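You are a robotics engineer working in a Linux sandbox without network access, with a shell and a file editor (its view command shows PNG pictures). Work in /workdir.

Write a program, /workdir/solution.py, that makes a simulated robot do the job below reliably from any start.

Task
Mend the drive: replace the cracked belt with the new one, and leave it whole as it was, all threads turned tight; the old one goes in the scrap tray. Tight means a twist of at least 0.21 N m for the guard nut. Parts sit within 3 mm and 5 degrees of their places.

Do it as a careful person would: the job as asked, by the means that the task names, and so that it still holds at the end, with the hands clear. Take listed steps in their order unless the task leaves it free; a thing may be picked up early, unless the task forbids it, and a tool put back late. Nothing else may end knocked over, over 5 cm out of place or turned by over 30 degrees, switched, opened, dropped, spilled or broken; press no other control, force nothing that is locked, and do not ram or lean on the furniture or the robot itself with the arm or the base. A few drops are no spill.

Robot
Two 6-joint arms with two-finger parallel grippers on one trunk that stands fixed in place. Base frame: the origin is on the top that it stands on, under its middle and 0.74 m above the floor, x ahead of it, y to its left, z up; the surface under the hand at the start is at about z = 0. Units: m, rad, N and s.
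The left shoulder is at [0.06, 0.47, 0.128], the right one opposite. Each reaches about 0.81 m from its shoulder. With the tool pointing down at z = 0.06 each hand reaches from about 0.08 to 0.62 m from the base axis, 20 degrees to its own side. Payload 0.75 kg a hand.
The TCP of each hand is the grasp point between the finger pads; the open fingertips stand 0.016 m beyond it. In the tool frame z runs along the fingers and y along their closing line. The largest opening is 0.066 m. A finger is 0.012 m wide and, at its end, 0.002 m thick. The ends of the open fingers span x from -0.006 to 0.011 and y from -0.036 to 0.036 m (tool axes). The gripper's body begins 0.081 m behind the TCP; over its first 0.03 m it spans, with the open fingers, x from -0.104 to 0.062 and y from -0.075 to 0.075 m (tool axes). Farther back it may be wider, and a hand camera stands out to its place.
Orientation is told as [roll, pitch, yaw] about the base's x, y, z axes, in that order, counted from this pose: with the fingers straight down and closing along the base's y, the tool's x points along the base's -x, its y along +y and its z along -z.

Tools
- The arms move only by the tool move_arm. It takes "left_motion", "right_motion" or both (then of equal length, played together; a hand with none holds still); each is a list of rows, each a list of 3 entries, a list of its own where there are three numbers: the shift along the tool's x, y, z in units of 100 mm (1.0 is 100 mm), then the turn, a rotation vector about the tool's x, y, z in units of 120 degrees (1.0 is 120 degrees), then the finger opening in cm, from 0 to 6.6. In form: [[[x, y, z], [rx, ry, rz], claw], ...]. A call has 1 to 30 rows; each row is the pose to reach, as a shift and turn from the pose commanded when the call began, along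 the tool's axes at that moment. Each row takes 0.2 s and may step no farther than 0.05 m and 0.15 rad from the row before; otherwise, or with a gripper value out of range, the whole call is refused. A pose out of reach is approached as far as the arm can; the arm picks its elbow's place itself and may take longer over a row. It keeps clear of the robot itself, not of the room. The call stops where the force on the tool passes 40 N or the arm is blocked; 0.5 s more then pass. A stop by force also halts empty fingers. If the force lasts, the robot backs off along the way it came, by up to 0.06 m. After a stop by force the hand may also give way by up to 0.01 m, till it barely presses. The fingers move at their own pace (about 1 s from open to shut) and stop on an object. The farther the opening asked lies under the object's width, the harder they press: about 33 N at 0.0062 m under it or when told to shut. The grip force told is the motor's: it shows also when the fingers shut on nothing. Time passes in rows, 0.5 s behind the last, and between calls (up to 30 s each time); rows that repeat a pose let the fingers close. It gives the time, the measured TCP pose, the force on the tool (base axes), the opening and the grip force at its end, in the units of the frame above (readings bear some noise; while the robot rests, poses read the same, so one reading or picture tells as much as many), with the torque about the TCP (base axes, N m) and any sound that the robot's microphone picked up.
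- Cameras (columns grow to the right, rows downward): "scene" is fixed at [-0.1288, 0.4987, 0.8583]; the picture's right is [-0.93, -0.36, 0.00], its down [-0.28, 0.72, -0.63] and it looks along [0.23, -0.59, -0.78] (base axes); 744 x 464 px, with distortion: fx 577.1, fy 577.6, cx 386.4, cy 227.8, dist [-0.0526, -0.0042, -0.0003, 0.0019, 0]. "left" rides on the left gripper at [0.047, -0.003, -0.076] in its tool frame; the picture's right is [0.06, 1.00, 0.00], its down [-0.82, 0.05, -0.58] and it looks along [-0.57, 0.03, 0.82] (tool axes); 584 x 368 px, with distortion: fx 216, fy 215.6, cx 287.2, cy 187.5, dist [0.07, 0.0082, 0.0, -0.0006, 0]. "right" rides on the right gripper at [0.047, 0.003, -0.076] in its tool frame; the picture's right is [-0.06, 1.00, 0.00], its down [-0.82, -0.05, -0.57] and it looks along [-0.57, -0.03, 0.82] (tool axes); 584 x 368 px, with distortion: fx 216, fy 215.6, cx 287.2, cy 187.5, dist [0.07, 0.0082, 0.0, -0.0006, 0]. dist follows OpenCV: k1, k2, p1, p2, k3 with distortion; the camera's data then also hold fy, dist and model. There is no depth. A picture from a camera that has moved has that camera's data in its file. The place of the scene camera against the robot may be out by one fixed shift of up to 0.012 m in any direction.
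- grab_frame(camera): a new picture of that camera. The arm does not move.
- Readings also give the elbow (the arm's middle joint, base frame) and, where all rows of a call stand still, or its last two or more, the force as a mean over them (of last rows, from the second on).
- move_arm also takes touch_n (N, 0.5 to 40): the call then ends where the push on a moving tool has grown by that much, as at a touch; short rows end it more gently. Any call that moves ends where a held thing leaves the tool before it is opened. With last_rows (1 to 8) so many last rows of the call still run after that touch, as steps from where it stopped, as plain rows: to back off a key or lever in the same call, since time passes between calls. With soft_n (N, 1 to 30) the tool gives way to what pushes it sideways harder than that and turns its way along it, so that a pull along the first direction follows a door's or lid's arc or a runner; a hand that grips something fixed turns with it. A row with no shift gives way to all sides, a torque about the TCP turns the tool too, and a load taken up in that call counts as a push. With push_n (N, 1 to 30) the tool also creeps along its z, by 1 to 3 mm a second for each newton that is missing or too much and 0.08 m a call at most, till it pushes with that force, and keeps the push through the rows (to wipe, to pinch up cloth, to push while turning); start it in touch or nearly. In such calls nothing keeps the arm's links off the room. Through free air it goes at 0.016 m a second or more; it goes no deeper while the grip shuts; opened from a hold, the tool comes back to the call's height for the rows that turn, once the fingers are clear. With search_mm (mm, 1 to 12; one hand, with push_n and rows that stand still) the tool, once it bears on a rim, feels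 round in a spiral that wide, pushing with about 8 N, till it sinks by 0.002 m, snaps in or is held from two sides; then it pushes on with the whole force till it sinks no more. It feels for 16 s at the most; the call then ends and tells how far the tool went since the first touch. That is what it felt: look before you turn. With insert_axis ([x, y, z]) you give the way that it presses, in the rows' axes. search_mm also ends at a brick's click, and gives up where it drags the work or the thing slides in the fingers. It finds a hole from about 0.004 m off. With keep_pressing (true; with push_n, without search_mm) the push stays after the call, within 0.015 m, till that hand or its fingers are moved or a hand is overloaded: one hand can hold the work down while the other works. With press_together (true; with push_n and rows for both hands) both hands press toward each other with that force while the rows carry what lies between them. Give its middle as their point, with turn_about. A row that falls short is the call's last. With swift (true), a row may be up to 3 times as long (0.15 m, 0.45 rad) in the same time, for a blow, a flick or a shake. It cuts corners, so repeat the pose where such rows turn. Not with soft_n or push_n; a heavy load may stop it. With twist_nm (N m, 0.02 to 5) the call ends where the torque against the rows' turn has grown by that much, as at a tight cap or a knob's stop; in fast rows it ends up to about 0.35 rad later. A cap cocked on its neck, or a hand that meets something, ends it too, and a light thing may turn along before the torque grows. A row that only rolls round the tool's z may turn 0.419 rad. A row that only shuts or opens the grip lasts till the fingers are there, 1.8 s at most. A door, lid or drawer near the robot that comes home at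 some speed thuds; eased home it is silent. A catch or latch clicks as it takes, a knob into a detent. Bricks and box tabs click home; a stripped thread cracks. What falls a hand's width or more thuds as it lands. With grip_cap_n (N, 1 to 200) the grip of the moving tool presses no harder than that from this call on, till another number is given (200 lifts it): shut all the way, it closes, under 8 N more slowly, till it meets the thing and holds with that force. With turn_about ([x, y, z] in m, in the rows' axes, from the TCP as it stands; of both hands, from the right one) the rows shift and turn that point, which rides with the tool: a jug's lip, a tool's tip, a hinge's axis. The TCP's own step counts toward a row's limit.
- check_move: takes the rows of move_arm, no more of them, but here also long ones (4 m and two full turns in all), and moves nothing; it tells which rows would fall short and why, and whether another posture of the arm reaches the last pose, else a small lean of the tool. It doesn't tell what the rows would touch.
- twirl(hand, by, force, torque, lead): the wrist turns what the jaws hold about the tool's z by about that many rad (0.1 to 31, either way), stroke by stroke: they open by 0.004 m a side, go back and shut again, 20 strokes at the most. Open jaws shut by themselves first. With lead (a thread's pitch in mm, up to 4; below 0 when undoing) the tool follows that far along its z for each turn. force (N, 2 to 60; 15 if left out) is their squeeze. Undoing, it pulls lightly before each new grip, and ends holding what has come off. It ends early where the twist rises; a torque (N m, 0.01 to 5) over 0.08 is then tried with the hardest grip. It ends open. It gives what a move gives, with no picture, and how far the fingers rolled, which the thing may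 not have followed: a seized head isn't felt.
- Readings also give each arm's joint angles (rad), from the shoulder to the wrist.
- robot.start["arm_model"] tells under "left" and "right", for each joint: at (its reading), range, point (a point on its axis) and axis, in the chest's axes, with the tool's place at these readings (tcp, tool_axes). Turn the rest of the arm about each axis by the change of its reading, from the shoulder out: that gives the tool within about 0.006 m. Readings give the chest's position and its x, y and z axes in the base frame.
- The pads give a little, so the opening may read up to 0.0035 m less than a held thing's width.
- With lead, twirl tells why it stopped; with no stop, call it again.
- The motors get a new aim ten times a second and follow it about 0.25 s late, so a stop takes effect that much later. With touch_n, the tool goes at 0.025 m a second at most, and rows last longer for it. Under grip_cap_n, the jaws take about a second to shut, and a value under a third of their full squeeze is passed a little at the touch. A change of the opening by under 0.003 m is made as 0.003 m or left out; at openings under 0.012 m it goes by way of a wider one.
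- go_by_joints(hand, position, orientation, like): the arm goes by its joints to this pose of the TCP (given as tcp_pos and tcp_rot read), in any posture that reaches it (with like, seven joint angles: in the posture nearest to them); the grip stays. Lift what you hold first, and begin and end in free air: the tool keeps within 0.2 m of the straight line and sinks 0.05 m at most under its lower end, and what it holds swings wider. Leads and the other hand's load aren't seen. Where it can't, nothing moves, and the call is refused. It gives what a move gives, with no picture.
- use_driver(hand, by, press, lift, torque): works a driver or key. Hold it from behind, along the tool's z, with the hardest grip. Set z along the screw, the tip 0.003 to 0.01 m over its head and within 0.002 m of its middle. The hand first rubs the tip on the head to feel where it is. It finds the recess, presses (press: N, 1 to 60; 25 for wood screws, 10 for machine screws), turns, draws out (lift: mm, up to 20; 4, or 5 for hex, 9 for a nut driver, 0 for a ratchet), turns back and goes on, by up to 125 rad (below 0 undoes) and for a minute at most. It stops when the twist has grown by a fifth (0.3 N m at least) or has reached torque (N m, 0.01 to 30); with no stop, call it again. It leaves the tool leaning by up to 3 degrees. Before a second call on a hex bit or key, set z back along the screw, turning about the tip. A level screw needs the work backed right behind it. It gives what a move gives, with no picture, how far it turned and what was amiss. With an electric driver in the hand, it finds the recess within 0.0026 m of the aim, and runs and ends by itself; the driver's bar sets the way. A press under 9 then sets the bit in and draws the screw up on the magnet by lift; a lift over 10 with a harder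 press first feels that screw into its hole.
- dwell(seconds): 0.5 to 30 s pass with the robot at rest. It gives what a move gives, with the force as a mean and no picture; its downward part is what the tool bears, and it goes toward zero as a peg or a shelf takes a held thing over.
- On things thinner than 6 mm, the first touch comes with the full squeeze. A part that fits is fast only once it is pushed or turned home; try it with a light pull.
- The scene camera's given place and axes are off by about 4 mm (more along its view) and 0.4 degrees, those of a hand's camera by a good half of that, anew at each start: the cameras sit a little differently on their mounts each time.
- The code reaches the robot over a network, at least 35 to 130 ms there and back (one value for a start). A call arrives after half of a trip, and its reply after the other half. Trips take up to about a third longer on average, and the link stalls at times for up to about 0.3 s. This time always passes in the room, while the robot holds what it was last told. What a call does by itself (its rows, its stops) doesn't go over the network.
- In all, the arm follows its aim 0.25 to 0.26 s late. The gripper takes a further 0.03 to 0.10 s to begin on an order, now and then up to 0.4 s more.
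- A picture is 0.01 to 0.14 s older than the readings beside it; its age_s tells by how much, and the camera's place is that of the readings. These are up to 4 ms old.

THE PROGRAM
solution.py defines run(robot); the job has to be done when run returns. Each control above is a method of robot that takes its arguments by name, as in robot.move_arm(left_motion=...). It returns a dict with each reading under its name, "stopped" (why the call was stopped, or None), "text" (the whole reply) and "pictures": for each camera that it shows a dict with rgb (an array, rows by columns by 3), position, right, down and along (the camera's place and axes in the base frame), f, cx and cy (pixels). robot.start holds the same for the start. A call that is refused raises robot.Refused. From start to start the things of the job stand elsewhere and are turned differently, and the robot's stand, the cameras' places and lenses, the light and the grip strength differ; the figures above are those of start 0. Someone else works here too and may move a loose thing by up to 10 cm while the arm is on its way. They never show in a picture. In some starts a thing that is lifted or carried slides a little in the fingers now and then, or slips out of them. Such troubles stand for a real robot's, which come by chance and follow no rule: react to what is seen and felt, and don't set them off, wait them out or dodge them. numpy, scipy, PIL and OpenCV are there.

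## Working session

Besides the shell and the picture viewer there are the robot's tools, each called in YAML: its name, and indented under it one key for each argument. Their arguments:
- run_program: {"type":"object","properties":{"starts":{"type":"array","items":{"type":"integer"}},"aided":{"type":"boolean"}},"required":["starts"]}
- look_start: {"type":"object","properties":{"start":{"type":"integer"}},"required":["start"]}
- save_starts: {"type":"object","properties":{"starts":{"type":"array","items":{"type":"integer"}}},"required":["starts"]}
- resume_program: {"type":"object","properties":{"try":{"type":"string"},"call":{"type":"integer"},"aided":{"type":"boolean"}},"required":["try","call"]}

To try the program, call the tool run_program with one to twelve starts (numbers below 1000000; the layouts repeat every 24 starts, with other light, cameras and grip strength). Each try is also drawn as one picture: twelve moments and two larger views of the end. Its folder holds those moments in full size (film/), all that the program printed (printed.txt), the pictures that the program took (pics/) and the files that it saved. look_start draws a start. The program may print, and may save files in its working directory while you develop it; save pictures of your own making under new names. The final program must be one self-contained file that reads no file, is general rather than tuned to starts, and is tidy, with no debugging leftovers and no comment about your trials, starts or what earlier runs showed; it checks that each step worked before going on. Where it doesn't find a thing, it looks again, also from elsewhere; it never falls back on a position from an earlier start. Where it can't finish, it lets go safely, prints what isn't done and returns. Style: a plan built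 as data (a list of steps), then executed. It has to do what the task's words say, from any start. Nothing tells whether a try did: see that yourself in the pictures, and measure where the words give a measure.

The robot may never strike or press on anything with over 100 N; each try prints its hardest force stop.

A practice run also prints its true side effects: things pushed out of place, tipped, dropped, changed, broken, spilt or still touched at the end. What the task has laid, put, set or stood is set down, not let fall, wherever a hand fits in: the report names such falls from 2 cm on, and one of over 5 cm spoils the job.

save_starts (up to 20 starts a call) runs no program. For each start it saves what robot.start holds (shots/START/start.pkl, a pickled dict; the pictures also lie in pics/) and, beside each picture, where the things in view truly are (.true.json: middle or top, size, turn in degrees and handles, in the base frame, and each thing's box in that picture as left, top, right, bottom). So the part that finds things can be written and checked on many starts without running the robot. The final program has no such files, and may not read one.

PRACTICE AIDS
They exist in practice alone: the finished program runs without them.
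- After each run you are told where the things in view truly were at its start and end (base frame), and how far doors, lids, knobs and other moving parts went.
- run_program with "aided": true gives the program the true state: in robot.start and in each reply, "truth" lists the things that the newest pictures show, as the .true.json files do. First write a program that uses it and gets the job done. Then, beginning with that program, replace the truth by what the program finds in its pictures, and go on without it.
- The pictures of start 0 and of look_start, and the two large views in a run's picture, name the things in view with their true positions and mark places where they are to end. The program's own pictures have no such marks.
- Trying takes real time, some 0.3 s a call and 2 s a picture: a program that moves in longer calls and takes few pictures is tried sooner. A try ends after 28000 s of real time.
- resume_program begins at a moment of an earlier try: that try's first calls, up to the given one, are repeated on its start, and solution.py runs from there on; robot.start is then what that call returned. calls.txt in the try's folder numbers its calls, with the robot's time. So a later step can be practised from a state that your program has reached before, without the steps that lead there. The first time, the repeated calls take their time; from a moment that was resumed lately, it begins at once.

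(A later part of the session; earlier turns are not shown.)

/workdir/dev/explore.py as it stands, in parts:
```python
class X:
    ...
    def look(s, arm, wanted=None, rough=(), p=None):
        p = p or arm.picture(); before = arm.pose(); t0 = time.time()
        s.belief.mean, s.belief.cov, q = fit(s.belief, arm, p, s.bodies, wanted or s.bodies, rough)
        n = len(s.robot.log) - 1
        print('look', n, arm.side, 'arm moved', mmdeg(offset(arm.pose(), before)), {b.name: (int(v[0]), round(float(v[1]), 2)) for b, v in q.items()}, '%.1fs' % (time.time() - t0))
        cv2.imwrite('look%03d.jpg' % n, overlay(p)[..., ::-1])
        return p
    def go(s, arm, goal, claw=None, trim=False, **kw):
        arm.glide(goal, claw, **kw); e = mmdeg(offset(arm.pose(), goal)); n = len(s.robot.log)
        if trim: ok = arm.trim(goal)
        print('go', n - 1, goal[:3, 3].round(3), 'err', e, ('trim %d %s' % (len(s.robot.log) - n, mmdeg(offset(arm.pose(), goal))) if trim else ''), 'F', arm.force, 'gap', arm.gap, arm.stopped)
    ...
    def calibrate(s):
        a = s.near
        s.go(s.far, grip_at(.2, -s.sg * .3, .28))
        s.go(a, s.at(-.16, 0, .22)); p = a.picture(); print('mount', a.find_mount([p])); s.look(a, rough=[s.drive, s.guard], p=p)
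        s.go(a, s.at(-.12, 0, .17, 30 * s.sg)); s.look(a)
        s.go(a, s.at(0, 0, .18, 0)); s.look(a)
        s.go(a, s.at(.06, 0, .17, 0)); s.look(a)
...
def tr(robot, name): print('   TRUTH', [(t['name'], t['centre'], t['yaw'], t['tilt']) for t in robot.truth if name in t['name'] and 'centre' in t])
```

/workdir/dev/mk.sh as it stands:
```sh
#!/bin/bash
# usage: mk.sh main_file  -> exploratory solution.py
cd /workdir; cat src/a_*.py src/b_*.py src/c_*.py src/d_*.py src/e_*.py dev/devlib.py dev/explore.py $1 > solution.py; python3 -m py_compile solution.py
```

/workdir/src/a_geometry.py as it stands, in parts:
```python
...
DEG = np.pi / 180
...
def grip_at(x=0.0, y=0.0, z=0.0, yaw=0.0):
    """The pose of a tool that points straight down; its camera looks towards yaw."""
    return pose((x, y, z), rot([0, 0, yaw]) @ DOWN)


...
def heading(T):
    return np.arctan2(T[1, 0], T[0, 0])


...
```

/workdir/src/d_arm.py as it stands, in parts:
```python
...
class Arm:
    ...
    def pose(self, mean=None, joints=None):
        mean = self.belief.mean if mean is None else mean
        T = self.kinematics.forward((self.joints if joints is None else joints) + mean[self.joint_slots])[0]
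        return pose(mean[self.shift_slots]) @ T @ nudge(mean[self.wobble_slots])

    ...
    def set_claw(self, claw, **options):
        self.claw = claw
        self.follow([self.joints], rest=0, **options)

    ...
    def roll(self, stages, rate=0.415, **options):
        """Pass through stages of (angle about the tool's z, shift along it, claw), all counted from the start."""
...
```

```bash
cd /workdir; sed -e 's/stops so far: [0-9]*, the hardest at [0-9]* N//' runs/015_start0/printed.txt | grep -v '^ *\[[0-9]* move_arm\] *$' | cut -c1-230 | head -230
```

```text
go 2 [0.213 0.152 0.172] err [ 0.1 -0.9  0.7  0.1  0.1  0. ]  F [ 0.1 -1.6 -3.2] gap 0.0401 None
go 3 [0.213 0.152 0.072] err [ 1.6 -0.4  3.4 -0.4 -0.  -0.3]  F [-0.1 -0.5  3.1] gap 0.0401 None
look 4 left arm moved [ 0.   0.1  0.1  0.  -0.   0. ] {'large': (285, 1.0)} 0.2s
go 5 [0.213 0.152 0.022] err [-0.8 -0.1 -0.6 -0.2 -0.1 -0.2] trim 6 [ 0.1  0.4 -1.   0.5 -0.1 -0.1] F [-1.5  4.   2.2] gap 0.0401 None
look 13 left arm moved [-0.3 -0.7 -0.4  0.  -0.  -0. ] {'large': (271, 1.0)} 0.1s
go 14 [0.213 0.151 0.171] err [ 1.4 -1.8 -4.8  0.5  0.3  0.1]  F [ 0.7 -0.8 -4.1] gap 0.023 None
go 15 [0.119 0.153 0.17 ] err [-2.7  0.4  0.4  0.1 -0.1  0.1]  F [ 1.4 -6.4  1.4] gap 0.023 None
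===== large 0 3
look 17 left arm moved [ 0.  -0.3 -0.6 -0.2 -0.1  0. ] {'large': (271, 0.95), 'drive': (0, 0.0), 'old': (285, 0.73)} 0.6s
above large [-52.1   3.2  86.5  -0.1   0.2  -0.3] [-1.2  3.5 -0.6] [ 0.03 -0.04  0.04] 0.023 None 353.6
look 28 left arm moved [0. 0. 0. 0. 0. 0.] {'large': (271, 0.97)} 0.2s
   TRUTH [('large pulley flange', [0.123, 0.151, 0.095], -89.0, 1), ('small pulley flange', [0.216, 0.069, 0.009], -90.0, 0)]
   [29 move_arm]  | stopped in row 10 (left hand): the force on the tool passed its limit at 44 N (the readings are from after the stop); the commanded pose is now the measured one
down large [-50.5   3.5  83.2   0.3  -1.1  -0.6] [ 0.6 -0.2  1.3] [ 0.01  0.06 -0.04] 0.023 stopped in row 10 (left hand): the force on the tool passed its limit at 44 N (the readings are from after the stop); the commanded pose i
look 30 left arm moved [0. 0. 0. 0. 0. 0.] {'large': (271, 0.96)} 0.2s
   TRUTH [('large pulley flange', [0.124, 0.15, 0.092], -89.0, 1), ('small pulley flange', [0.216, 0.069, 0.009], -90.0, 0)]
up large [-47.9   4.7 112.4   0.4  -1.   -0.6] [-1.  -0.2 -4.5] [-0.16 -0.02  0.03] 0.023 None 358.8
===== large 0 2
look 33 left arm moved [-0.1 -0.4 -0.2 -0.   0.1 -0. ] {'large': (271, 0.95), 'drive': (0, 0.0), 'old': (218, 0.81)} 0.6s
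above large [-51.6   2.   86.8   0.1   0.2  -0.2] [-0.7  1.3 -0.6] [-0.08  0.02  0.04] 0.023 None 371.4
look 45 left arm moved [0. 0. 0. 0. 0. 0.] {'large': (271, 0.96)} 0.2s
   TRUTH [('large pulley flange', [0.123, 0.151, 0.096], -89.0, 1), ('small pulley flange', [0.216, 0.069, 0.009], -90.0, 0)]
   [46 move_arm] heard: snap | 
down large [-52.6  -0.1  73.5  -0.2  -0.1  -0.1] [-4.   4.3 20. ] [ 0.39 -0.15  0.  ] 0.023 None 374.5
look 47 left arm moved [0. 0. 0. 0. 0. 0.] {'large': (271, 0.93)} 0.3s
   TRUTH [('large pulley flange', [0.12, 0.152, 0.082], -89.0, 1), ('small pulley flange', [0.216, 0.069, 0.009], -90.0, 0)]
   [48 move_arm] heard: pop | 
up large [-51.3   2.3  92.8  -0.3   0.5  -0.1] [-0.8 -0.8 -4. ] [-0.16  0.02  0.01] 0.023 None 376.9
===== large 0 1
look 50 left arm moved [ 0.1 -0.3 -0.4 -0.2 -0.  -0. ] {'large': (271, 0.98), 'drive': (0, 0.0), 'old': (255, 0.83)} 0.8s
above large [-52.1   0.8  86.4   0.   -0.1  -0.4] [-0.3  1.4  0.9] [ 0.13 -0.03  0.05] 0.023 None 381.4
look 53 left arm moved [0. 0. 0. 0. 0. 0.] {'large': (271, 0.96)} 0.2s
   TRUTH [('large pulley flange', [0.121, 0.152, 0.095], -89.0, 1), ('small pulley flange', [0.216, 0.069, 0.009], -90.0, 0)]
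   [54 move_arm] heard: snap | 
down large [-52.6  -0.1  73.3  -0.2   0.1  -0. ] [-3.   8.  24.8] [ 0.44 -0.09  0.02] 0.023 None 384.4
look 55 left arm moved [0. 0. 0. 0. 0. 0.] {'large': (271, 0.93)} 0.3s
   TRUTH [('large pulley flange', [0.12, 0.152, 0.082], -89.0, 1), ('small pulley flange', [0.216, 0.069, 0.009], -90.0, 0)]
   [56 move_arm] heard: pop | 
up large [-52.3   1.8  90.8  -0.2   0.5  -0.2] [ 0.1 -0.8 -4.5] [-0.17  0.01  0.01] 0.023 None 386.7
===== large 0 0
look 58 left arm moved [-0.1  0.  -0.3 -0.2  0.  -0. ] {'large': (271, 0.96), 'drive': (0, 0.0), 'old': (314, 0.73)} 0.7s
above large [-52.3  -0.3  86.3  -0.    0.3  -0.2] [-0.6  5.4 -2. ] [-0.17 -0.01  0.01] 0.023 None 395.9
look 66 left arm moved [0. 0. 0. 0. 0. 0.] {'large': (271, 0.97)} 0.2s
   TRUTH [('large pulley flange', [0.12, 0.151, 0.095], -89.0, 1), ('small pulley flange', [0.216, 0.069, 0.009], -90.0, 0)]
   [67 move_arm] heard: snap | 
down large [-53.   -0.2  73.3   0.2   0.4  -0.4] [-1.6  8.2 25.3] [ 0.37 -0.06 -0.03] 0.023 None 398.9
look 68 left arm moved [0. 0. 0. 0. 0. 0.] {'large': (271, 0.91)} 0.2s
   TRUTH [('large pulley flange', [0.12, 0.152, 0.082], -89.0, 0), ('small pulley flange', [0.216, 0.069, 0.009], -90.0, 0)]
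pushed 10 large [-53.2  -0.1  73.4   0.2   0.4  -0.4] [-1.7  7.8 23.4] [ 0.34 -0.08  0.01] 0.023 None 401.1
pushed 20 large [-53.1  -0.1  73.4   0.2   0.3  -0.4] [-0.7  6.9 22.4] [ 0.35 -0.01 -0.03] 0.023 None 403.1
pushed 30 large [-53.   -0.1  73.4   0.3  -0.   -0.4] [-2.  10.4 28.2] [ 0.46 -0.05  0.  ] 0.023 None 405.1
look 72 left arm moved [0. 0. 0. 0. 0. 0.] {'large': (271, 0.89)} 0.1s
   TRUTH [('large pulley flange', [0.12, 0.152, 0.082], -89.0, 0), ('small pulley flange', [0.216, 0.069, 0.009], -90.0, 0)]
go 74 [0.117 0.153 0.174] err [ 3.1 -1.9 -9.3  0.5  0.2  0. ]  F [ 0.  -0.2 -3.4] gap 0.0401 None
look 75 left arm moved [ 0.1 -0.   0.1 -0.  -0.   0. ] {'large': (279, 0.97), 'drive': (0, 0.0)} 0.2s
   TRUTH [('large pulley flange', [0.12, 0.152, 0.082], -89.0, 0), ('small pulley flange', [0.216, 0.069, 0.009], -90.0, 0)]
go 76 [0.215 0.072 0.172] err [-1.6 -1.2  1.5 -0.2  0.1 -0.2]  F [-2.3  6.2 -2.2] gap 0.0401 None
go 77 [0.215 0.072 0.072] err [ 0.8  3.  -0.7  0.1  0.1 -0.1]  F [ 0.6 -1.3  3.1] gap 0.0401 None
look 78 left arm moved [ 0.   0.1  0.1  0.  -0.  -0. ] {'small': (203, 1.0)} 0.2s
go 79 [0.215 0.072 0.022] err [-2.1 -2.4 -1.   0.2  0.1 -0.2] trim 4 [ 0.1  0.5 -1.7  0.   0.1 -0.2] F [-1.5 -6.2  5.4] gap 0.0397 None
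look 85 left arm moved [-2.1 -2.5  0.1  0.3 -0.1 -0.1] {'small': (179, 1.0)} 0.4s
go 86 [0.215 0.071 0.17 ] err [-0.2  1.7 -2.8  0.4  0.  -0. ]  F [-0.1 -0.3 -3.3] gap 0.023 None
go 87 [0.119 0.041 0.17 ] err [ 0.9  2.3  2.1 -0.  -0.2  0. ]  F [-0.3  4.1 -0.7] gap 0.023 None
===== small 2 2
look 89 left arm moved [ 0.2  0.2 -0.4 -0.   0.  -0. ] {'small': (179, 0.97), 'drive': (0, 0.0), 'old': (465, 0.64)} 0.7s
above small [61.8  2.3 86.3  0.1  0.3  0.3] [-1.1  5.4 -1.2] [-0.18 -0.06  0.01] 0.023 None 432.9
look 96 left arm moved [0. 0. 0. 0. 0. 0.] {'small': (183, 0.98)} 0.3s
   TRUTH [('large pulley flange', [0.12, 0.152, 0.082], -89.0, 0), ('small pulley flange', [0.122, 0.038, 0.097], -89.0, 2)]
down small [62.   1.2 80.8 -0.2 -0.7  0.2] [-1.1  3.1 21.8] [0.52 0.11 0.  ] 0.023 None 435.9
look 98 left arm moved [0. 0. 0. 0. 0. 0.] {'small': (179, 1.0)} 0.2s
   TRUTH [('large pulley flange', [0.12, 0.152, 0.082], -89.0, 0), ('small pulley flange', [0.121, 0.038, 0.091], -89.0, 1)]
   [99 move_arm] the left tool went since the first touch: [-0.0013, 0.0016, -0.0079] |  | stopped in row 3 (left hand): it sank and bears again, or is held from two sides; the commanded pose is now the measured one
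searched small [60.2  0.  73.1 -0.  -1.   0. ] [-0.5  1.8  5.1] [-0.2  -0.03  0.02] 0.023 stopped in row 3 (left hand): it sank and bears again, or is held from two sides; the commanded pose is now the measured one 438.9
pushed 10 small [60.2  0.  73.  -0.  -1.3  0. ] [ 0.   2.2 12.1] [0.25 0.1  0.  ] 0.023 None 441.1
pushed 20 small [60.3  0.1 72.9  0.1 -1.8  0. ] [-0.4  8.6 21.7] [0.47 0.1  0.02] 0.023 None 443.1
   [102 move_arm] heard: snap | 
pushed 30 small [60.4  0.  71.7  0.2 -2.4  0. ] [-1.3 13.4 32.2] [ 0.77  0.35 -0.07] 0.023 None 445.1
look 103 left arm moved [0. 0. 0. 0. 0. 0.] {'small': (184, 0.95)} 0.1s
   TRUTH [('large pulley flange', [0.12, 0.152, 0.082], -89.0, 0), ('small pulley flange', [0.12, 0.04, 0.082], -89.0, 0)]
go 105 [0.119 0.04  0.173] err [ -0.8  -3.3 -19.3   1.    0.1  -0.4]  F [-0.7 -0.6 -3.7] gap 0.0401 None
look 106 left arm moved [-0.1  0.   0.5 -0.1  0.   0. ] {'small': (203, 0.97), 'drive': (0, 0.0)} 0.3s
   TRUTH [('large pulley flange', [0.12, 0.152, 0.082], -89.0, 0), ('small pulley flange', [0.12, 0.04, 0.082], -89.0, 0)]
checkpoint 106
go 107 [0.2 0.3 0.2] err [ 0.8  1.3  1.9 -1.   0.5  0.1]  F [ 3.  -3.5  0.8] gap 0.0401 None
go 108 [0.335 0.361 0.188] err [-0.8 -0.3 -0.8 -0.4 -0.1 -0. ]  F [-4.9  0.9 -2.2] gap 0.0401 None
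go 109 [0.335 0.361 0.088] err [-2.2 -1.4 -1.2 -0.2  0.3  0.1]  F [ 0.6 -0.1  2.7] gap 0.0401 None
look 110 left arm moved [-0.  0. -0. -0. -0.  0.] {'guard': (657, 0.95)} 0.3s
go 111 [0.335 0.361 0.038] err [ 1.1  2.1  0.8 -0.1 -0.1 -0. ] trim 2 [-0.2  0.6 -1.1  0.3  0.2  0.1] F [-1.1  0.1  0.6] gap 0.0401 None
look 115 left arm moved [ 0.6  0.1 -0.3 -0.   0.1 -0. ] {'guard': (494, 0.95)} 0.2s
go 116 [0.335 0.361 0.187] err [ 1.  -2.3 -6.1  0.7  0.7 -0.1]  F [ 0.5 -0.5 -6.3] gap 0.0137 None
go 117 [0.2 0.3 0.2] err [-2.2  1.3  0.6  0.5 -0.3 -0.4]  F [ 2.9 -2.9 -2.5] gap 0.0137 None
go 118 [0.118 0.101 0.19 ] err [ 1.7  0.4  1.7  0.1 -0.9  0.3]  F [-0.7  5.4 -4.6] gap 0.0137 None
===== guard 0 3
look 120 left arm moved [0. 0. 0. 0. 0. 0.] {'guard': (494, 0.96), 'drive': (0, 0.0), 'large': (0, 0.0), 'small': (0, 0.0)} 0.7s
above guard [  0.7   2.3 110.2   0.1   0.1   0.1] [ 0.9 -2.9 -4.3] [-0.09  0.02  0.02] 0.0137 None 484.3
look 132 left arm moved [0. 0. 0. 0. 0. 0.] {'guard': (495, 0.97)} 0.1s
   TRUTH [('belt guard', [0.122, 0.099, 0.13], -90.0, 0)]
down guard [ 0.2  1.8 99.2  0.  -1.1  0.1] [-1.8  6.3 27.3] [0.51 0.21 0.05] 0.0137 None 488.2
look 134 left arm moved [0. 0. 0. 0. 0. 0.] {'guard': (494, 0.61)} 0.4s
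   TRUTH [('belt guard', [0.122, 0.1, 0.119], -90.0, 4)]
up guard [ -1.2   2.3 111.4  -0.5   0.    0.3] [-0.4  1.5 -6.4] [-0.18 -0.03  0.1 ] 0.0137 None 490.5
===== guard 0 2
look 137 left arm moved [0. 0. 0. 0. 0. 0.] {'guard': (494, 0.61), 'drive': (0, 0.0), 'large': (0, 0.0), 'small': (0, 0.0)} 0.4s
above guard [  0.1   1.6 109.3  -0.2   0.1   0.2] [-1.   5.7 -5.1] [-0.17 -0.07 -0.01] 0.0137 None 499.8
look 145 left arm moved [0. 0. 0. 0. 0. 0.] {'guard': (497, 0.81)} 0.4s
   TRUTH [('belt guard', [0.122, 0.1, 0.129], -90.0, 1)]
down guard [ 2.4  1.8 99.1  0.  -1.3 -0.3] [-1.4  6.4 29.2] [0.47 0.17 0.05] 0.0137 None 503.6
look 147 left arm moved [0. 0. 0. 0. 0. 0.] {'guard': (497, 0.37)} 0.4s
   TRUTH [('belt guard', [0.122, 0.098, 0.119], -90.0, 4)]
up guard [  1.6   0.8 113.1   0.1  -0.1  -0.4] [-0.9  1.9 -5.5] [-0.2   0.01  0.02] 0.0137 None 505.9
===== guard 2 0
look 150 left arm moved [0. 0. 0. 0. 0. 0.] {'guard': (497, 0.35), 'drive': (0, 0.0), 'large': (0, 0.0), 'small': (0, 0.0)} 0.2s
above guard [  1.9   0.1 111.3   0.   -0.3   0.1] [ 0.6 -2.5 -1.5] [ 0.12 -0.01 -0.03] 0.0137 None 508.9
look 152 left arm moved [0. 0. 0. 0. 0. 0.] {'guard': (494, 0.35)} 0.7s
   TRUTH [('belt guard', [0.12, 0.099, 0.131], -90.0, 5)]
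down guard [ 2.1 -0.5 98.7  0.2 -0.9 -0. ] [-0.9  6.5 26.6] [0.49 0.1  0.06] 0.0137 None 512.9
look 154 left arm moved [0. 0. 0. 0. 0. 0.] {'guard': (494, 0.42)} 0.1s
   TRUTH [('belt guard', [0.12, 0.099, 0.118], -90.0, 4)]
up guard [  0.2  -0.6 108.3  -0.    0.6  -0.1] [-0.4  0.4 -7. ] [-0.2  -0.01  0.  ] 0.0137 None 515.1
===== guard 0 1
look 157 left arm moved [0. 0. 0. 0. 0. 0.] {'guard': (494, 0.63), 'drive': (0, 0.0), 'large': (0, 0.0), 'small': (0, 0.0)} 0.3s
above guard [ -0.2   1.1 110.9  -0.    0.3  -0.2] [-1.4  5.6 -5.8] [-0.22  0.03 -0.02] 0.0137 None 523.7
look 164 left arm moved [0. 0. 0. 0. 0. 0.] {'guard': (495, 0.64)} 0.4s
   TRUTH [('belt guard', [0.121, 0.1, 0.13], -90.0, 1)]
down guard [ 1.1  1.2 90.3  0.1  0.1 -0.1] [-0.5  3.7 18.4] [ 0.52  0.16 -0.01] 0.0137 None 527.6
look 166 left arm moved [0. 0. 0. 0. 0. 0.] {'guard': (482, 0.96)} 0.3s
   TRUTH [('belt guard', [0.121, 0.099, 0.11], -90.0, 0)]
up guard [  0.8   1.1 106.6  -0.    0.7  -0.1] [ 0.1  0.9 -6.9] [-0.18  0.01  0.01] 0.0137 None 529.8
===== guard 0 0
look 169 left arm moved [0. 0. 0. 0. 0. 0.] {'guard': (495, 0.97), 'drive': (0, 0.0), 'large': (0, 0.0), 'small': (0, 0.0)} 0.2s
above guard [ -0.    0.2 110.1  -0.    0.2   0.1] [-1.2  1.1 -3.4] [-0.16  0.05  0.  ] 0.0137 None 539.4
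look 177 left arm moved [0. 0. 0. 0. 0. 0.] {'guard': (495, 0.97)} 0.2s
   TRUTH [('belt guard', [0.12, 0.1, 0.13], -90.0, 0)]
down guard [ 0.4  0.4 90.3  0.1  0.2  0.1] [ 0.7  1.1 17. ] [0.54 0.11 0.01] 0.0137 None 543.3
look 179 left arm moved [0. 0. 0. 0. 0. 0.] {'guard': (483, 0.97)} 0.3s
   TRUTH [('belt guard', [0.121, 0.099, 0.11], -90.0, 0)]
go 181 [0.119 0.101 0.186] err [ 0.3 -1.2 -5.5  0.2 -0.1 -0. ]  F [-0.2 -0.5 -3. ] gap 0.0395 None
look 182 left arm moved [-0.1  0.1 -0.  -0.2  0.  -0. ] {'guard': (636, 0.95), 'drive': (0, 0.0)} 0.4s
   TRUTH [('belt guard', [0.121, 0.099, 0.11], -90.0, 0), ('guard nut', [0.09, 0.317, 0.009], 161.0, 0)]
checkpoint 182
go 183 [0.089 0.321 0.171] err [ 0.4  3.5  0.3 -1.1 -0.3  0.2]  F [ 0.7 -3.8  1.5] gap 0.0446 None
go 184 [0.089 0.321 0.071] err [-1.5 -0.7  0.2 -0.2 -0.1 -0.2]  F [-0.2  0.7  3.9] gap 0.0446 None
look 185 left arm moved [ 0.1  0.8  0.1  0.2 -0.  -0. ] {'nut0': (157, 0.97)} 0.1s
go 186 [0.089 0.321 0.021] err [ 1.2 -1.2  1.2 -0.1  0.3  0.2] trim 2 [-0.3  0.1 -0.5  0.2 -0.2  0.2] F [0.9 0.1 3.3] gap 0.0446 None
look 190 left arm moved [ 0.2  0.1 -0.1 -0.   0.   0. ] {'nut0': (105, 0.57)} 0.2s
go 191 [0.089 0.32  0.17 ] err [ 0.9 -1.6 -0.7  0.4  0.3 -0.4]  F [ 0.2 -1.1 -3.2] gap 0.0287 None
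go 192 [0.118 0.213 0.18 ] err [-0.6  1.5 -1.5 -0.1 -0.1  0.2]  F [-1.2  4.4 -3.2] gap 0.0287 None
===== nut0 0 3
look 194 left arm moved [-0.1 -0.3 -1.  -0.2  0.2 -0. ] {'nut0': (105, 0.9), 'drive': (293, 0.97), 'guard': (577, 1.0)} 0.5s
above nut0 [-112.1    2.8  125.1   -0.1   -0.3 -179.5] [-0.8  1.3  0.8] [0.16 0.04 0.  ] 0.0287 None 568.5
look 201 left arm moved [0. 0. 0. 0. 0. 0.] {'nut0': (105, 1.0)} 0.2s
   TRUTH [('guard nut', [0.123, 0.212, 0.134], 160.0, 3), ('guard nut', [0.224, 0.234, 0.009], 170.0, 0)]
down nut0 [-111.2   -0.1  115.7    1.1   -0.4 -179.8] [-5.2  2.7 15.5] [ 0.14 -0.09 -0.02] 0.0287 None 571.4
look 203 left arm moved [0. 0. 0. 0. 0. 0.] {'nut0': (105, 1.0)} 0.4s
   TRUTH [('guard nut', [0.12, 0.212, 0.125], 161.0, 7), ('guard nut', [0.224, 0.234, 0.009], 170.0, 0)]
up nut0 [-110.3    4.6  135.6   -0.8   -0.  -179.5] [ 0.2 -2.2 -3.4] [-0.16  0.02  0.  ] 0.0287 None 573.7
===== nut0 0 2
look 206 left arm moved [-0.1  0.2 -0.4 -0.1  0.1 -0.1] {'nut0': (105, 1.0), 'drive': (292, 0.94), 'guard': (563, 1.0)} 0.3s
above nut0 [-112.     1.7  125.4    0.     0.3 -179.5] [1.  0.8 2.3] [-0.01  0.03  0.01] 0.0287 None 580.8
look 212 left arm moved [0. 0. 0. 0. 0. 0.] {'nut0': (105, 1.0)} 0.1s
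   TRUTH [('guard nut', [0.122, 0.212, 0.136], 161.0, 6), ('guard nut', [0.224, 0.234, 0.009], 170.0, 0)]
down nut0 [-111.6   -0.3  114.6    0.6   -0.1 -179.5] [-1.7  3.4 22.4] [0.26 0.09 0.  ] 0.0287 None 583.6
look 214 left arm moved [0. 0. 0. 0. 0. 0.] {'nut0': (105, 1.0)} 0.1s
   TRUTH [('guard nut', [0.12, 0.212, 0.124], 161.0, 0), ('guard nut', [0.224, 0.234, 0.009], 170.0, 0)]
up nut0 [-112.8    1.2  133.8   -0.2    0.2 -179.2] [-1.1 -1.2 -4.2] [-0.16 -0.05  0.02] 0.0287 None 585.8
===== nut0 0 1
look 217 left arm moved [ 0.1 -0.  -0.6 -0.2  0.  -0.1] {'nut0': (105, 0.95), 'drive': (298, 0.97), 'guard': (571, 1.0)} 0.5s
above nut0 [-110.9    1.5  125.7   -0.2    0.2 -179.2] [ 1.3 -2.   1. ] [0.05 0.05 0.03] 0.0287 None 598.8
look 229 left arm moved [0. 0. 0. 0. 0. 0.] {'nut0': (105, 1.0)} 0.2s
   TRUTH [('guard nut', [0.121, 0.211, 0.136], 161.0, 1), ('guard nut', [0.224, 0.234, 0.009], 170.0, 0)]
down nut0 [-111.6   -0.1  114.7    0.     0.4 -179.6] [-2.1  6.5 25.2] [0.36 0.01 0.02] 0.0287 None 601.6
look 231 left arm moved [0. 0. 0. 0. 0. 0.] {'nut0': (105, 1.0)} 0.1s
   TRUTH [('guard nut', [0.12, 0.212, 0.124], 161.0, 0), ('guard nut', [0.224, 0.234, 0.009], 170.0, 0)]
up nut0 [-111.2    1.   133.4   -0.6    0.5 -179.7] [-0.3 -0.5 -3.6] [-0.14  0.   -0.02] 0.0287 None 603.8
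===== nut0 0 0
look 234 left arm moved [-0.  -0.1 -0.6 -0.1  0.1 -0.1] {'nut0': (105, 0.9), 'drive': (293, 0.96), 'guard': (566, 0.99)} 1.0s
above nut0 [-112.2   -0.4  124.6   -0.1   -0.4 -179.4] [-0.5  3.7 -0.7] [-0.06 -0.07 -0.03] 0.0287 None 611.2
look 240 left arm moved [0. 0. 0. 0. 0. 0.] {'nut0': (105, 1.0)} 0.1s
   TRUTH [('guard nut', [0.12, 0.213, 0.134], 161.0, 1), ('guard nut', [0.224, 0.234, 0.009], 170.0, 0)]
down nut0 [-111.7   -0.1  115.     0.5    0.2 -179.6] [-0.5  6.5 25.5] [ 0.32 -0.02  0.01] 0.0287 None 613.8
look 242 left arm moved [0. 0. 0. 0. 0. 0.] {'nut0': (105, 1.0)} 0.1s
   TRUTH [('guard nut', [0.12, 0.212, 0.124], 161.0, 0), ('guard nut', [0.224, 0.234, 0.009], 170.0, 0)]
checkpoint 242
rolled back nut0 [-112.9   -2.3  108.1   -6.8    2.5    3.3] [-0.9  3.2  1.3] [ 0.05 -0.01 -0.03] 0.0382 None 617.4
   [244 move_arm]  | stopped in row 8 (left hand): the torque grew by the amount asked; the commanded pose is now the measured one
stroke 0 nut0 [-113.3   -0.8  107.4   -3.3    1.1 -139.1] [ 0.6  0.8 -2.1] [-0.27  0.23 -0.08] 0.0268 stopped in row 8 (left hand): the torque grew by the amount asked; the commanded pose is now the measured one 620.8
[ 1.31 -0.22  2.16  0.06  1.22  0.4 ]
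look 245 left arm moved [ 1.2 -0.1  0.5 -0.1 -0.3 -0.1] {'guard': (346, 0.98)} 0.3s
   TRUTH [('guard nut', [0.12, 0.212, 0.124], 20.0, 0), ('guard nut', [0.224, 0.234, 0.009], 170.0, 0)]
checkpoint 245
   [246 twirl]  | fingers rolled: 3.002 | strokes: 3
twirled nut0 [-113.1    0.6  108.9   -0.7    0.3  170.8] [-0.2 -2.9  1.6] [ 0.02  0.03 -0.03] 0.0412 None 639.6
go 247 [0.119 0.214 0.177] err [ 0.3 -1.2  4.7 -0.4 -0.3  0. ]  F [ 0.3 -0.4 -3. ] gap 0.0452 None
go 248 [0.118 0.213 0.18 ] err [-1.3  0.4 -1.5  0.1  0.2 -0.4]  F [ 1.6 -5.   2. ] gap 0.0452 None
look 249 left arm moved [-0.5 -1.  -0.1 -0.1  0.2 -0. ] {'guard': (639, 1.0), 'nut0': (161, 1.0)} 0.3s
   TRUTH [('guard nut', [0.12, 0.212, 0.123], -150.0, 0), ('guard nut', [0.224, 0.234, 0.009], 170.0, 0)]
go 250 [0.222 0.237 0.171] err [ 3.   0.7  3.4 -0.5  0.1  0.3]  F [-2.   3.2 -1.9] gap 0.0452 None
go 251 [0.222 0.237 0.071] err [-1.5 -0.3  0.3  0.1 -0.  -0.3]  F [ 0.2 -0.4  2.8] gap 0.0452 None
look 252 left arm moved [-0.1  0.1  0.9  0.1  0.   0. ] {'nut1': (155, 1.0)} 0.1s
   [255 move_arm]  | stopped in row 2 (left hand): the force on the tool passed its limit at 44 N (the readings are from after the stop); the commanded pose is now the measured one
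   [259 move_arm]  | stopped in row 2 (left hand): the force on the tool passed its limit at 46 N (the readings are from after the stop); the commanded pose is now the measured one
go 253 [0.222 0.237 0.021] err [ 0.1 -3.2  7.5 -1.6 -0.4 -1. ] trim 10 [ 1.1 -2.6  7.2 -1.7 -0.8  0.1] F [ 0.9  2.  38.7] gap 0.0452 None
   [264 move_arm]  | stopped in row 1 (left hand): the force on the tool passed its limit at 41 N (the readings are from after the stop); the commanded pose is now the measured one
look 265 left arm moved [-1.  -0.2  0.5  0.  -0.   0. ] {'nut1': (182, 1.0)} 0.1s
go 266 [0.222 0.234 0.179] err [ 1.3  1.5  2.9 -0.1 -0.6  0.2]  F [ 0.5 -0.1 -3.5] gap 0.0287 None
go 267 [ 0.119 -0.011  0.18 ] err [-2.6 -0.4 -6.   0.5 -0.3 -0.6]  F [-0.5  7.6 -3. ] gap 0.0287 None
===== nut1 0 0
look 269 left arm moved [ 0.8 -0.7  0.7 -0.2 -0.2  0. ] {'nut1': (120, 0.92), 'drive': (0, 0.0), 'guard': (301, 1.0)} 0.2s
above nut1 [ 113.1    0.1  126.9    0.2    0.2 -175. ] [ 0.3 -6.6  1.5] [ 0.18  0.02 -0.01] 0.0287 None 676.7
look 281 left arm moved [0. 0. 0. 0. 0. 0.] {'nut1': (120, 0.92)} 0.1s
   TRUTH [('guard nut', [0.12, 0.212, 0.123], -150.0, 0), ('guard nut', [0.119, -0.012, 0.135], 171.0, 2)]
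down nut1 [ 113.     0.6  115.9    0.9   -0.3 -174.6] [ 0.1 -8.8  5.3] [ 0.32 -0.05  0.  ] 0.0287 None 679.5
look 283 left arm moved [0. 0. 0. 0. 0. 0.] {'nut1': (120, 0.96)} 0.2s
   TRUTH [('guard nut', [0.12, 0.212, 0.123], -150.0, 0), ('guard nut', [0.12, -0.012, 0.124], 171.0, 0)]
checkpoint 283
rolled back nut1 [115.9  -0.3 114.5   0.   -1.1  -0.1] [-0.5  1.4 -2.1] [-0.1  -0.04 -0.03] 0.0386 None 682.2
stroke 0 nut1 [115.9   0.8 113.7  -0.   -1.1  28.5] [ 0.5 -3.4 -0.8] [0.22 0.12 0.03] 0.0289 None 686.4
[ 1.45  0.46  1.22  0.01  1.45 -2.89]
stroke 1 nut1 [116.3   1.1 112.9  -0.   -1.2  29. ] [-0.3 -1.3 -2. ] [0.   0.18 0.03] 0.0287 None 694.0
[ 1.45  0.46  1.22  0.01  1.44 -2.88]
stroke 2 nut1 [116.4   1.1 112.5   0.   -1.3  28.2] [-0.2  0.  -0.8] [0.   0.2  0.06] 0.0287 None 702.1
[ 1.45  0.46  1.22  0.    1.44 -2.89]
stroke 3 nut1 [116.4   1.3 111.9  -0.1  -1.5  28.9] [ 0.3 -4.4  0.4] [0.03 0.29 0.04] 0.0287 None 711.8
[ 1.45  0.45  1.23  0.01  1.43 -2.88]
stroke 4 nut1 [116.3   1.1 111.4  -0.2  -1.5  28.9] [ 1.1 -1.   0. ] [0.07 0.34 0.05] 0.0287 None 721.4
[ 1.45  0.45  1.23  0.01  1.43 -2.88]
stroke 5 nut1 [116.5   1.  111.   -0.2  -1.4  28.9] [ 0.4 -1.2  0.7] [0.03 0.37 0.06] 0.0287 None 730.1
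[ 1.45  0.45  1.23  0.01  1.43 -2.88]
   [297 move_arm]  | stopped in row 10 (left hand): the torque grew by the amount asked; the commanded pose is now the measured one
stroke 6 nut1 [108.5   2.  110.6   0.3   0.5 160.8] [-0.3 -1.7  5.2] [-0.13 -0.26 -0.15] 0.0287 stopped in row 10 (left hand): the torque grew by the amount asked; the commanded pose is now the measured one 738.4
```

```bash
cd /workdir && cat > dev/m10.py <<'E'
def main(robot):
    s = X(robot); s.calibrate(); a = s.near; nut = s.nuts[0]
    P = nut.pose(); yaw = heading(s.drive.pose())
    s.go(a, grip_at(*P[:2, 3], .16, yaw), claw=.042, trim=True); s.look(a)
    P = nut.pose(); s.go(a, grip_at(*P[:2, 3], .129, yaw), trim=True, pace=.01)
    a.set_claw(0)
    def say(tag): print(tag, 'j6 %.1f' % (a.joints[5] / DEG), 'torque', a.torque, 'F', a.force, a.gap, robot.log[-1][2]['%s_gripper_force' % a.side], a.stopped)
    def pic(): robot.grab_frame(camera=a.side); tr(robot, 'nut')
    say('held'); pic()
    for k in range(12):
        a.roll([(-3 * DEG, 0, 0), (-3 * DEG, 0, 0)]); say('undo %d' % (3 * k + 3))
    pic(); a.roll([(-30 * DEG, 0, 0)]); say('undone'); pic()
    a.roll([(20 * DEG, 0, 0)]); say('back')
    for k in range(45):
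        a.roll([(4 * DEG, 0, 0), (4 * DEG, 0, 0)]); say('do %d' % (4 * k + 4 - 46))
        if k % 6 == 5: pic()
        if 'heard' in a.text: break
    pic()
E
dev/mk.sh dev/m10.py
```

```text
(no output)
```

run_program:
  starts: [0,2]
  aided: true

```text
start 0: the program ran to its end; ended at 84 s after 89 calls; force stops 0; side effects: drive nut is still touched; picture: runs/016_start0/film.png
truly, at the start (base frame, m): new belt middle [0.023, -0.132, 0.008], turned 31.0 degrees; belt guard middle [0.12, 0.1, 0.11], turned -90.0 degrees; guard nut middle [0.12, 0.212, 0.117], turned -90.0 degrees; guard nut middle [0.12, -0.012, 0.117], turned -90.0 degrees; scrap tray top [0.195, -0.22, 0.008], turned 90.0 degrees; leaflet middle [0.397, 0.025, 0.133], turned -89.0 degrees; scrap tray middle [0.195, -0.22, 0.023], turned -90.0 degrees
truly, at the end (base frame, m): new belt middle [0.023, -0.132, 0.008], turned 31.0 degrees; belt guard middle [0.12, 0.1, 0.11], turned -90.0 degrees; guard nut middle [0.12, 0.212, 0.117], turned -116.0 degrees; guard nut middle [0.12, -0.012, 0.117], turned -90.0 degrees; scrap tray top [0.195, -0.22, 0.008], turned 90.0 degrees; scrap tray middle [0.195, -0.22, 0.023], turned -90.0 degrees; leaflet middle [0.397, 0.025, 0.133], turned -89.0 degrees
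6 -50.2 torque [-0.01 -0.2   0.37] F [-2.3  0.2 -3.5] 0.0283 33.0 None
do 42 j6 -54.5 torque [ 0.04 -0.02  0.36] F [-1.2  1.2 -0.4] 0.0287 32.8 None
do 46 j6 -58.0 torque [-0.03 -0.15  0.43] F [-2.5  1.9 -0.4] 0.0287 32.1 None
do 50 j6 -62.1 torque [ 0.03 -0.11  0.5 ] F [-0.8  0.1 -0.4] 0.0283 32.9 None
   TRUTH [('guard nut', [0.12, 0.212, 0.117], -110.0, 0), ('guard nut', [0.12, -0.012, 0.117], -90.0, 0)]
do 54 j6 -66.4 torque [ 0.04 -0.12  0.4 ] F [-3.1  2.3 -0.6] 0.0283 32.8 None
do 58 j6 -70.6 torque [-0.1  -0.13  0.43] F [-3.1  2.8  1.3] 0.0287 33.6 None
do 62 j6 -74.3 torque [ 0.   -0.04  0.49] F [-0.6  2.2  0.2] 0.0287 32.9 None
do 66 j6 -78.0 torque [0.11 0.06 0.54] F [ 1.2  3.1 -0.3] 0.0289 33.2 None
do 70 j6 -82.4 torque [ 0.17 -0.03  0.3 ] F [ 1.8  0.9 -2.1] 0.0285 32.5 None
do 74 j6 -86.6 torque [0.28 0.07 0.4 ] F [ 3.2  0.6 -5.8] 0.0285 33.0 None
   TRUTH [('guard nut', [0.12, 0.212, 0.117], -113.0, 0), ('guard nut', [0.12, -0.012, 0.117], -90.0, 0)]
do 78 j6 -90.5 torque [0.23 0.06 0.44] F [ 3.3  1.4 -1.6] 0.0283 32.6 None
do 82 j6 -94.3 torque [0.34 0.03 0.48] F [ 3.8 -1.   0.4] 0.0281 33.0 None
do 86 j6 -98.4 torque [0.27 0.06 0.4 ] F [ 6.8 -1.  -5. ] 0.0277 32.8 None
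do 90 j6 -102.1 torque [ 0.16 -0.12  0.48] F [ 6.6 -1.8 -8.8] 0.0274 32.7 None
do 94 j6 -106.2 torque [ 0.34 -0.02  0.5 ] F [ 9.5 -5.3 -5.1] 0.027 32.8 None
do 98 j6 -110.4 torque [ 0.05 -0.14  0.45] F [ 8.9 -5.4 -6. ] 0.0264 33.0 None
   TRUTH [('guard nut', [0.12, 0.212, 0.117], -115.0, 0), ('guard nut', [0.12, -0.012, 0.117], -90.0, 0)]
do 102 j6 -114.0 torque [ 0.15 -0.12  0.54] F [  9.9  -7.9 -12.5] 0.026 33.1 None
do 106 j6 -118.4 torque [ 0.01 -0.13  0.44] F [11.7 -8.  -9.7] 0.0253 32.7 None
do 110 j6 -121.7 torque [ 0.01 -0.16  0.51] F [ 11.5  -9.6 -11.2] 0.0247 32.8 None
do 114 j6 -125.9 torque [ 0.07 -0.14  0.46] F [ 15.2 -16.3 -17.4] 0.0239 33.1 None
do 118 j6 -130.2 torque [ 0.06 -0.24  0.44] F [ 12.6 -16.9 -14.3] 0.0232 33.2 None
do 122 j6 -134.0 torque [ 0.14 -0.16  0.39] F [ 14.8 -20.8 -11.9] 0.022 33.3 None
   TRUTH [('guard nut', [0.12, 0.212, 0.117], -116.0, 0), ('guard nut', [0.12, -0.012, 0.117], -90.0, 0)]
do 126 j6 -137.7 torque [ 0.06 -0.28  0.44] F [ 14.3 -22.2  -9.7] 0.0211 33.2 None
do 130 j6 -142.2 torque [ 0.11 -0.22  0.4 ] F [ 14.  -25.5 -10.5] 0.0196 32.7 None
do 134 j6 -146.8 torque [-0.21 -0.33  0.28] F [ 14.7 -25.2 -11.4] 0.0181 32.9 None
   TRUTH [('guard nut', [0.12, 0.212, 0.117], -116.0, 0), ('guard nut', [0.12, -0.012, 0.117], -90.0, 0)]

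start 2: the program ran to its end; ended at 93 s after 93 calls; force stops 0; side effects: drive nut is still touched; picture: runs/016_start2/film.png
truly, at the start (base frame, m): large toothed pulley middle [0.18, -0.152, 0.063], turned 90.0 degrees; small toothed pulley middle [0.18, -0.04, 0.063], turned 90.0 degrees; new belt middle [0.273, 0.191, 0.008], turned 85.0 degrees; belt guard middle [0.18, -0.1, 0.11], turned 90.0 degrees; large pulley flange middle [0.18, -0.152, 0.082], turned 90.0 degrees; guard nut middle [0.18, -0.212, 0.117], turned 90.0 degrees; guard nut middle [0.18, 0.012, 0.117], turned 90.0 degrees; cracked belt middle [0.18, -0.101, 0.064], turned 90.0 degrees; scrap tray top [0.105, 0.22, 0.008], turned -90.0 degrees; scrap tray middle [0.105, 0.22, 0.023], turned 90.0 degrees
truly, at the end (base frame, m): large toothed pulley middle [0.18, -0.152, 0.063], turned 90.0 degrees; small toothed pulley middle [0.18, -0.04, 0.063], turned 90.0 degrees; new belt middle [0.273, 0.191, 0.008], turned 85.0 degrees; belt guard middle [0.18, -0.1, 0.11], turned 90.0 degrees; large pulley flange middle [0.18, -0.152, 0.082], turned 90.0 degrees; guard nut middle [0.18, -0.212, 0.117], turned 61.0 degrees; guard nut middle [0.18, 0.012, 0.117], turned 90.0 degrees; cracked belt middle [0.18, -0.101, 0.064], turned 90.0 degrees; scrap tray top [0.105, 0.22, 0.008], turned -90.0 degrees; scrap tray middle [0.105, 0.22, 0.023], turned 90.0 degrees; leaflet middle [-0.188, -0.065, 0.133], turned 96.0 degrees
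que [-0.06  0.18  0.42] F [-0.6  0.   7.8] 0.0283 32.9 None
do 38 j6 12.8 torque [ 0.13 -0.09  0.43] F [-2.  -1.2  4.4] 0.0283 33.7 None
do 42 j6 17.0 torque [ 0.05 -0.05  0.39] F [-2.2 -1.1  4.8] 0.0287 33.1 None
do 46 j6 21.0 torque [-0.03  0.07  0.42] F [-0.8 -0.6  6.9] 0.0287 33.0 None
do 50 j6 25.0 torque [-0.09  0.1   0.48] F [-0.1  0.8  6.4] 0.0283 32.8 None
   TRUTH [('guard nut', [0.18, -0.212, 0.117], 70.0, 0), ('guard nut', [0.18, 0.012, 0.117], 90.0, 0)]
do 54 j6 29.1 torque [-0.1   0.08  0.45] F [-0.5  1.8  6. ] 0.0283 32.8 None
do 58 j6 33.2 torque [0.   0.07 0.38] F [-0.8  0.5  5.6] 0.0287 32.8 None
do 62 j6 36.7 torque [ 0.2  -0.01  0.52] F [-2.6 -2.5  8.2] 0.0287 32.9 None
do 66 j6 40.6 torque [ 0.19 -0.03  0.61] F [-3.  -2.8  9.9] 0.0289 33.1 None
do 70 j6 44.5 torque [ 0.13 -0.01  0.54] F [-2.3 -1.8 11.4] 0.0287 32.5 None
do 74 j6 48.9 torque [ 0.25 -0.02  0.41] F [-4.4 -3.4  9.2] 0.0285 33.2 None
   TRUTH [('guard nut', [0.18, -0.212, 0.117], 65.0, 0), ('guard nut', [0.18, 0.012, 0.117], 90.0, 0)]
do 78 j6 52.8 torque [ 0.12 -0.02  0.49] F [-4.2 -4.6  6.9] 0.0285 33.1 None
do 82 j6 56.9 torque [-0.27  0.1   0.33] F [-3.6 -1.3 13.3] 0.0287 32.8 None
do 86 j6 60.8 torque [-0.11  0.14  0.4 ] F [-2.6 -0.3  8.5] 0.0283 33.2 None
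do 90 j6 64.9 torque [0.04 0.12 0.37] F [-3.8 -4.2  8.5] 0.0283 33.5 None
do 94 j6 68.8 torque [ 0.17 -0.04  0.46] F [-5.   0.2  4.5] 0.0283 33.0 None
do 98 j6 72.6 torque [0.12 0.05 0.48] F [-5.5  0.6 10.3] 0.0279 33.6 None
   TRUTH [('guard nut', [0.18, -0.212, 0.117], 64.0, 0), ('guard nut', [0.18, 0.012, 0.117], 90.0, 0)]
do 102 j6 76.6 torque [ 0.09 -0.03  0.45] F [-6.3  0.3  4.6] 0.0277 33.1 None
do 106 j6 80.8 torque [-0.04  0.18  0.47] F [-5.6  2.1  8.1] 0.0272 33.7 None
do 110 j6 83.6 torque [-0.23  0.1   0.76] F [-6.5  3.8  4.1] 0.0272 33.7 None
do 114 j6 89.3 torque [-0.02  0.04  0.42] F [-8.1  5.   2.7] 0.0262 33.9 None
do 118 j6 92.3 torque [ 0.1  -0.06  0.58] F [-7.9  6.8  2.6] 0.0258 33.1 None
do 122 j6 97.3 torque [-0.21  0.17  0.36] F [-7.6 10.9  0.3] 0.0251 32.5 None
   TRUTH [('guard nut', [0.18, -0.212, 0.117], 61.0, 0), ('guard nut', [0.18, 0.012, 0.117], 90.0, 0)]
do 126 j6 101.1 torque [-0.12  0.07  0.45] F [-7.4 12.7  0.9] 0.0245 33.3 None
do 130 j6 105.1 torque [-0.02  0.08  0.38] F [-7.9 15.7  1.2] 0.0238 33.3 None
do 134 j6 109.3 torque [0.11 0.05 0.37] F [-8.9 14.9 -1. ] 0.0228 32.8 None
   TRUTH [('guard nut', [0.18, -0.212, 0.117], 61.0, 0), ('guard nut', [0.18, 0.012, 0.117], 90.0, 0)]
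```

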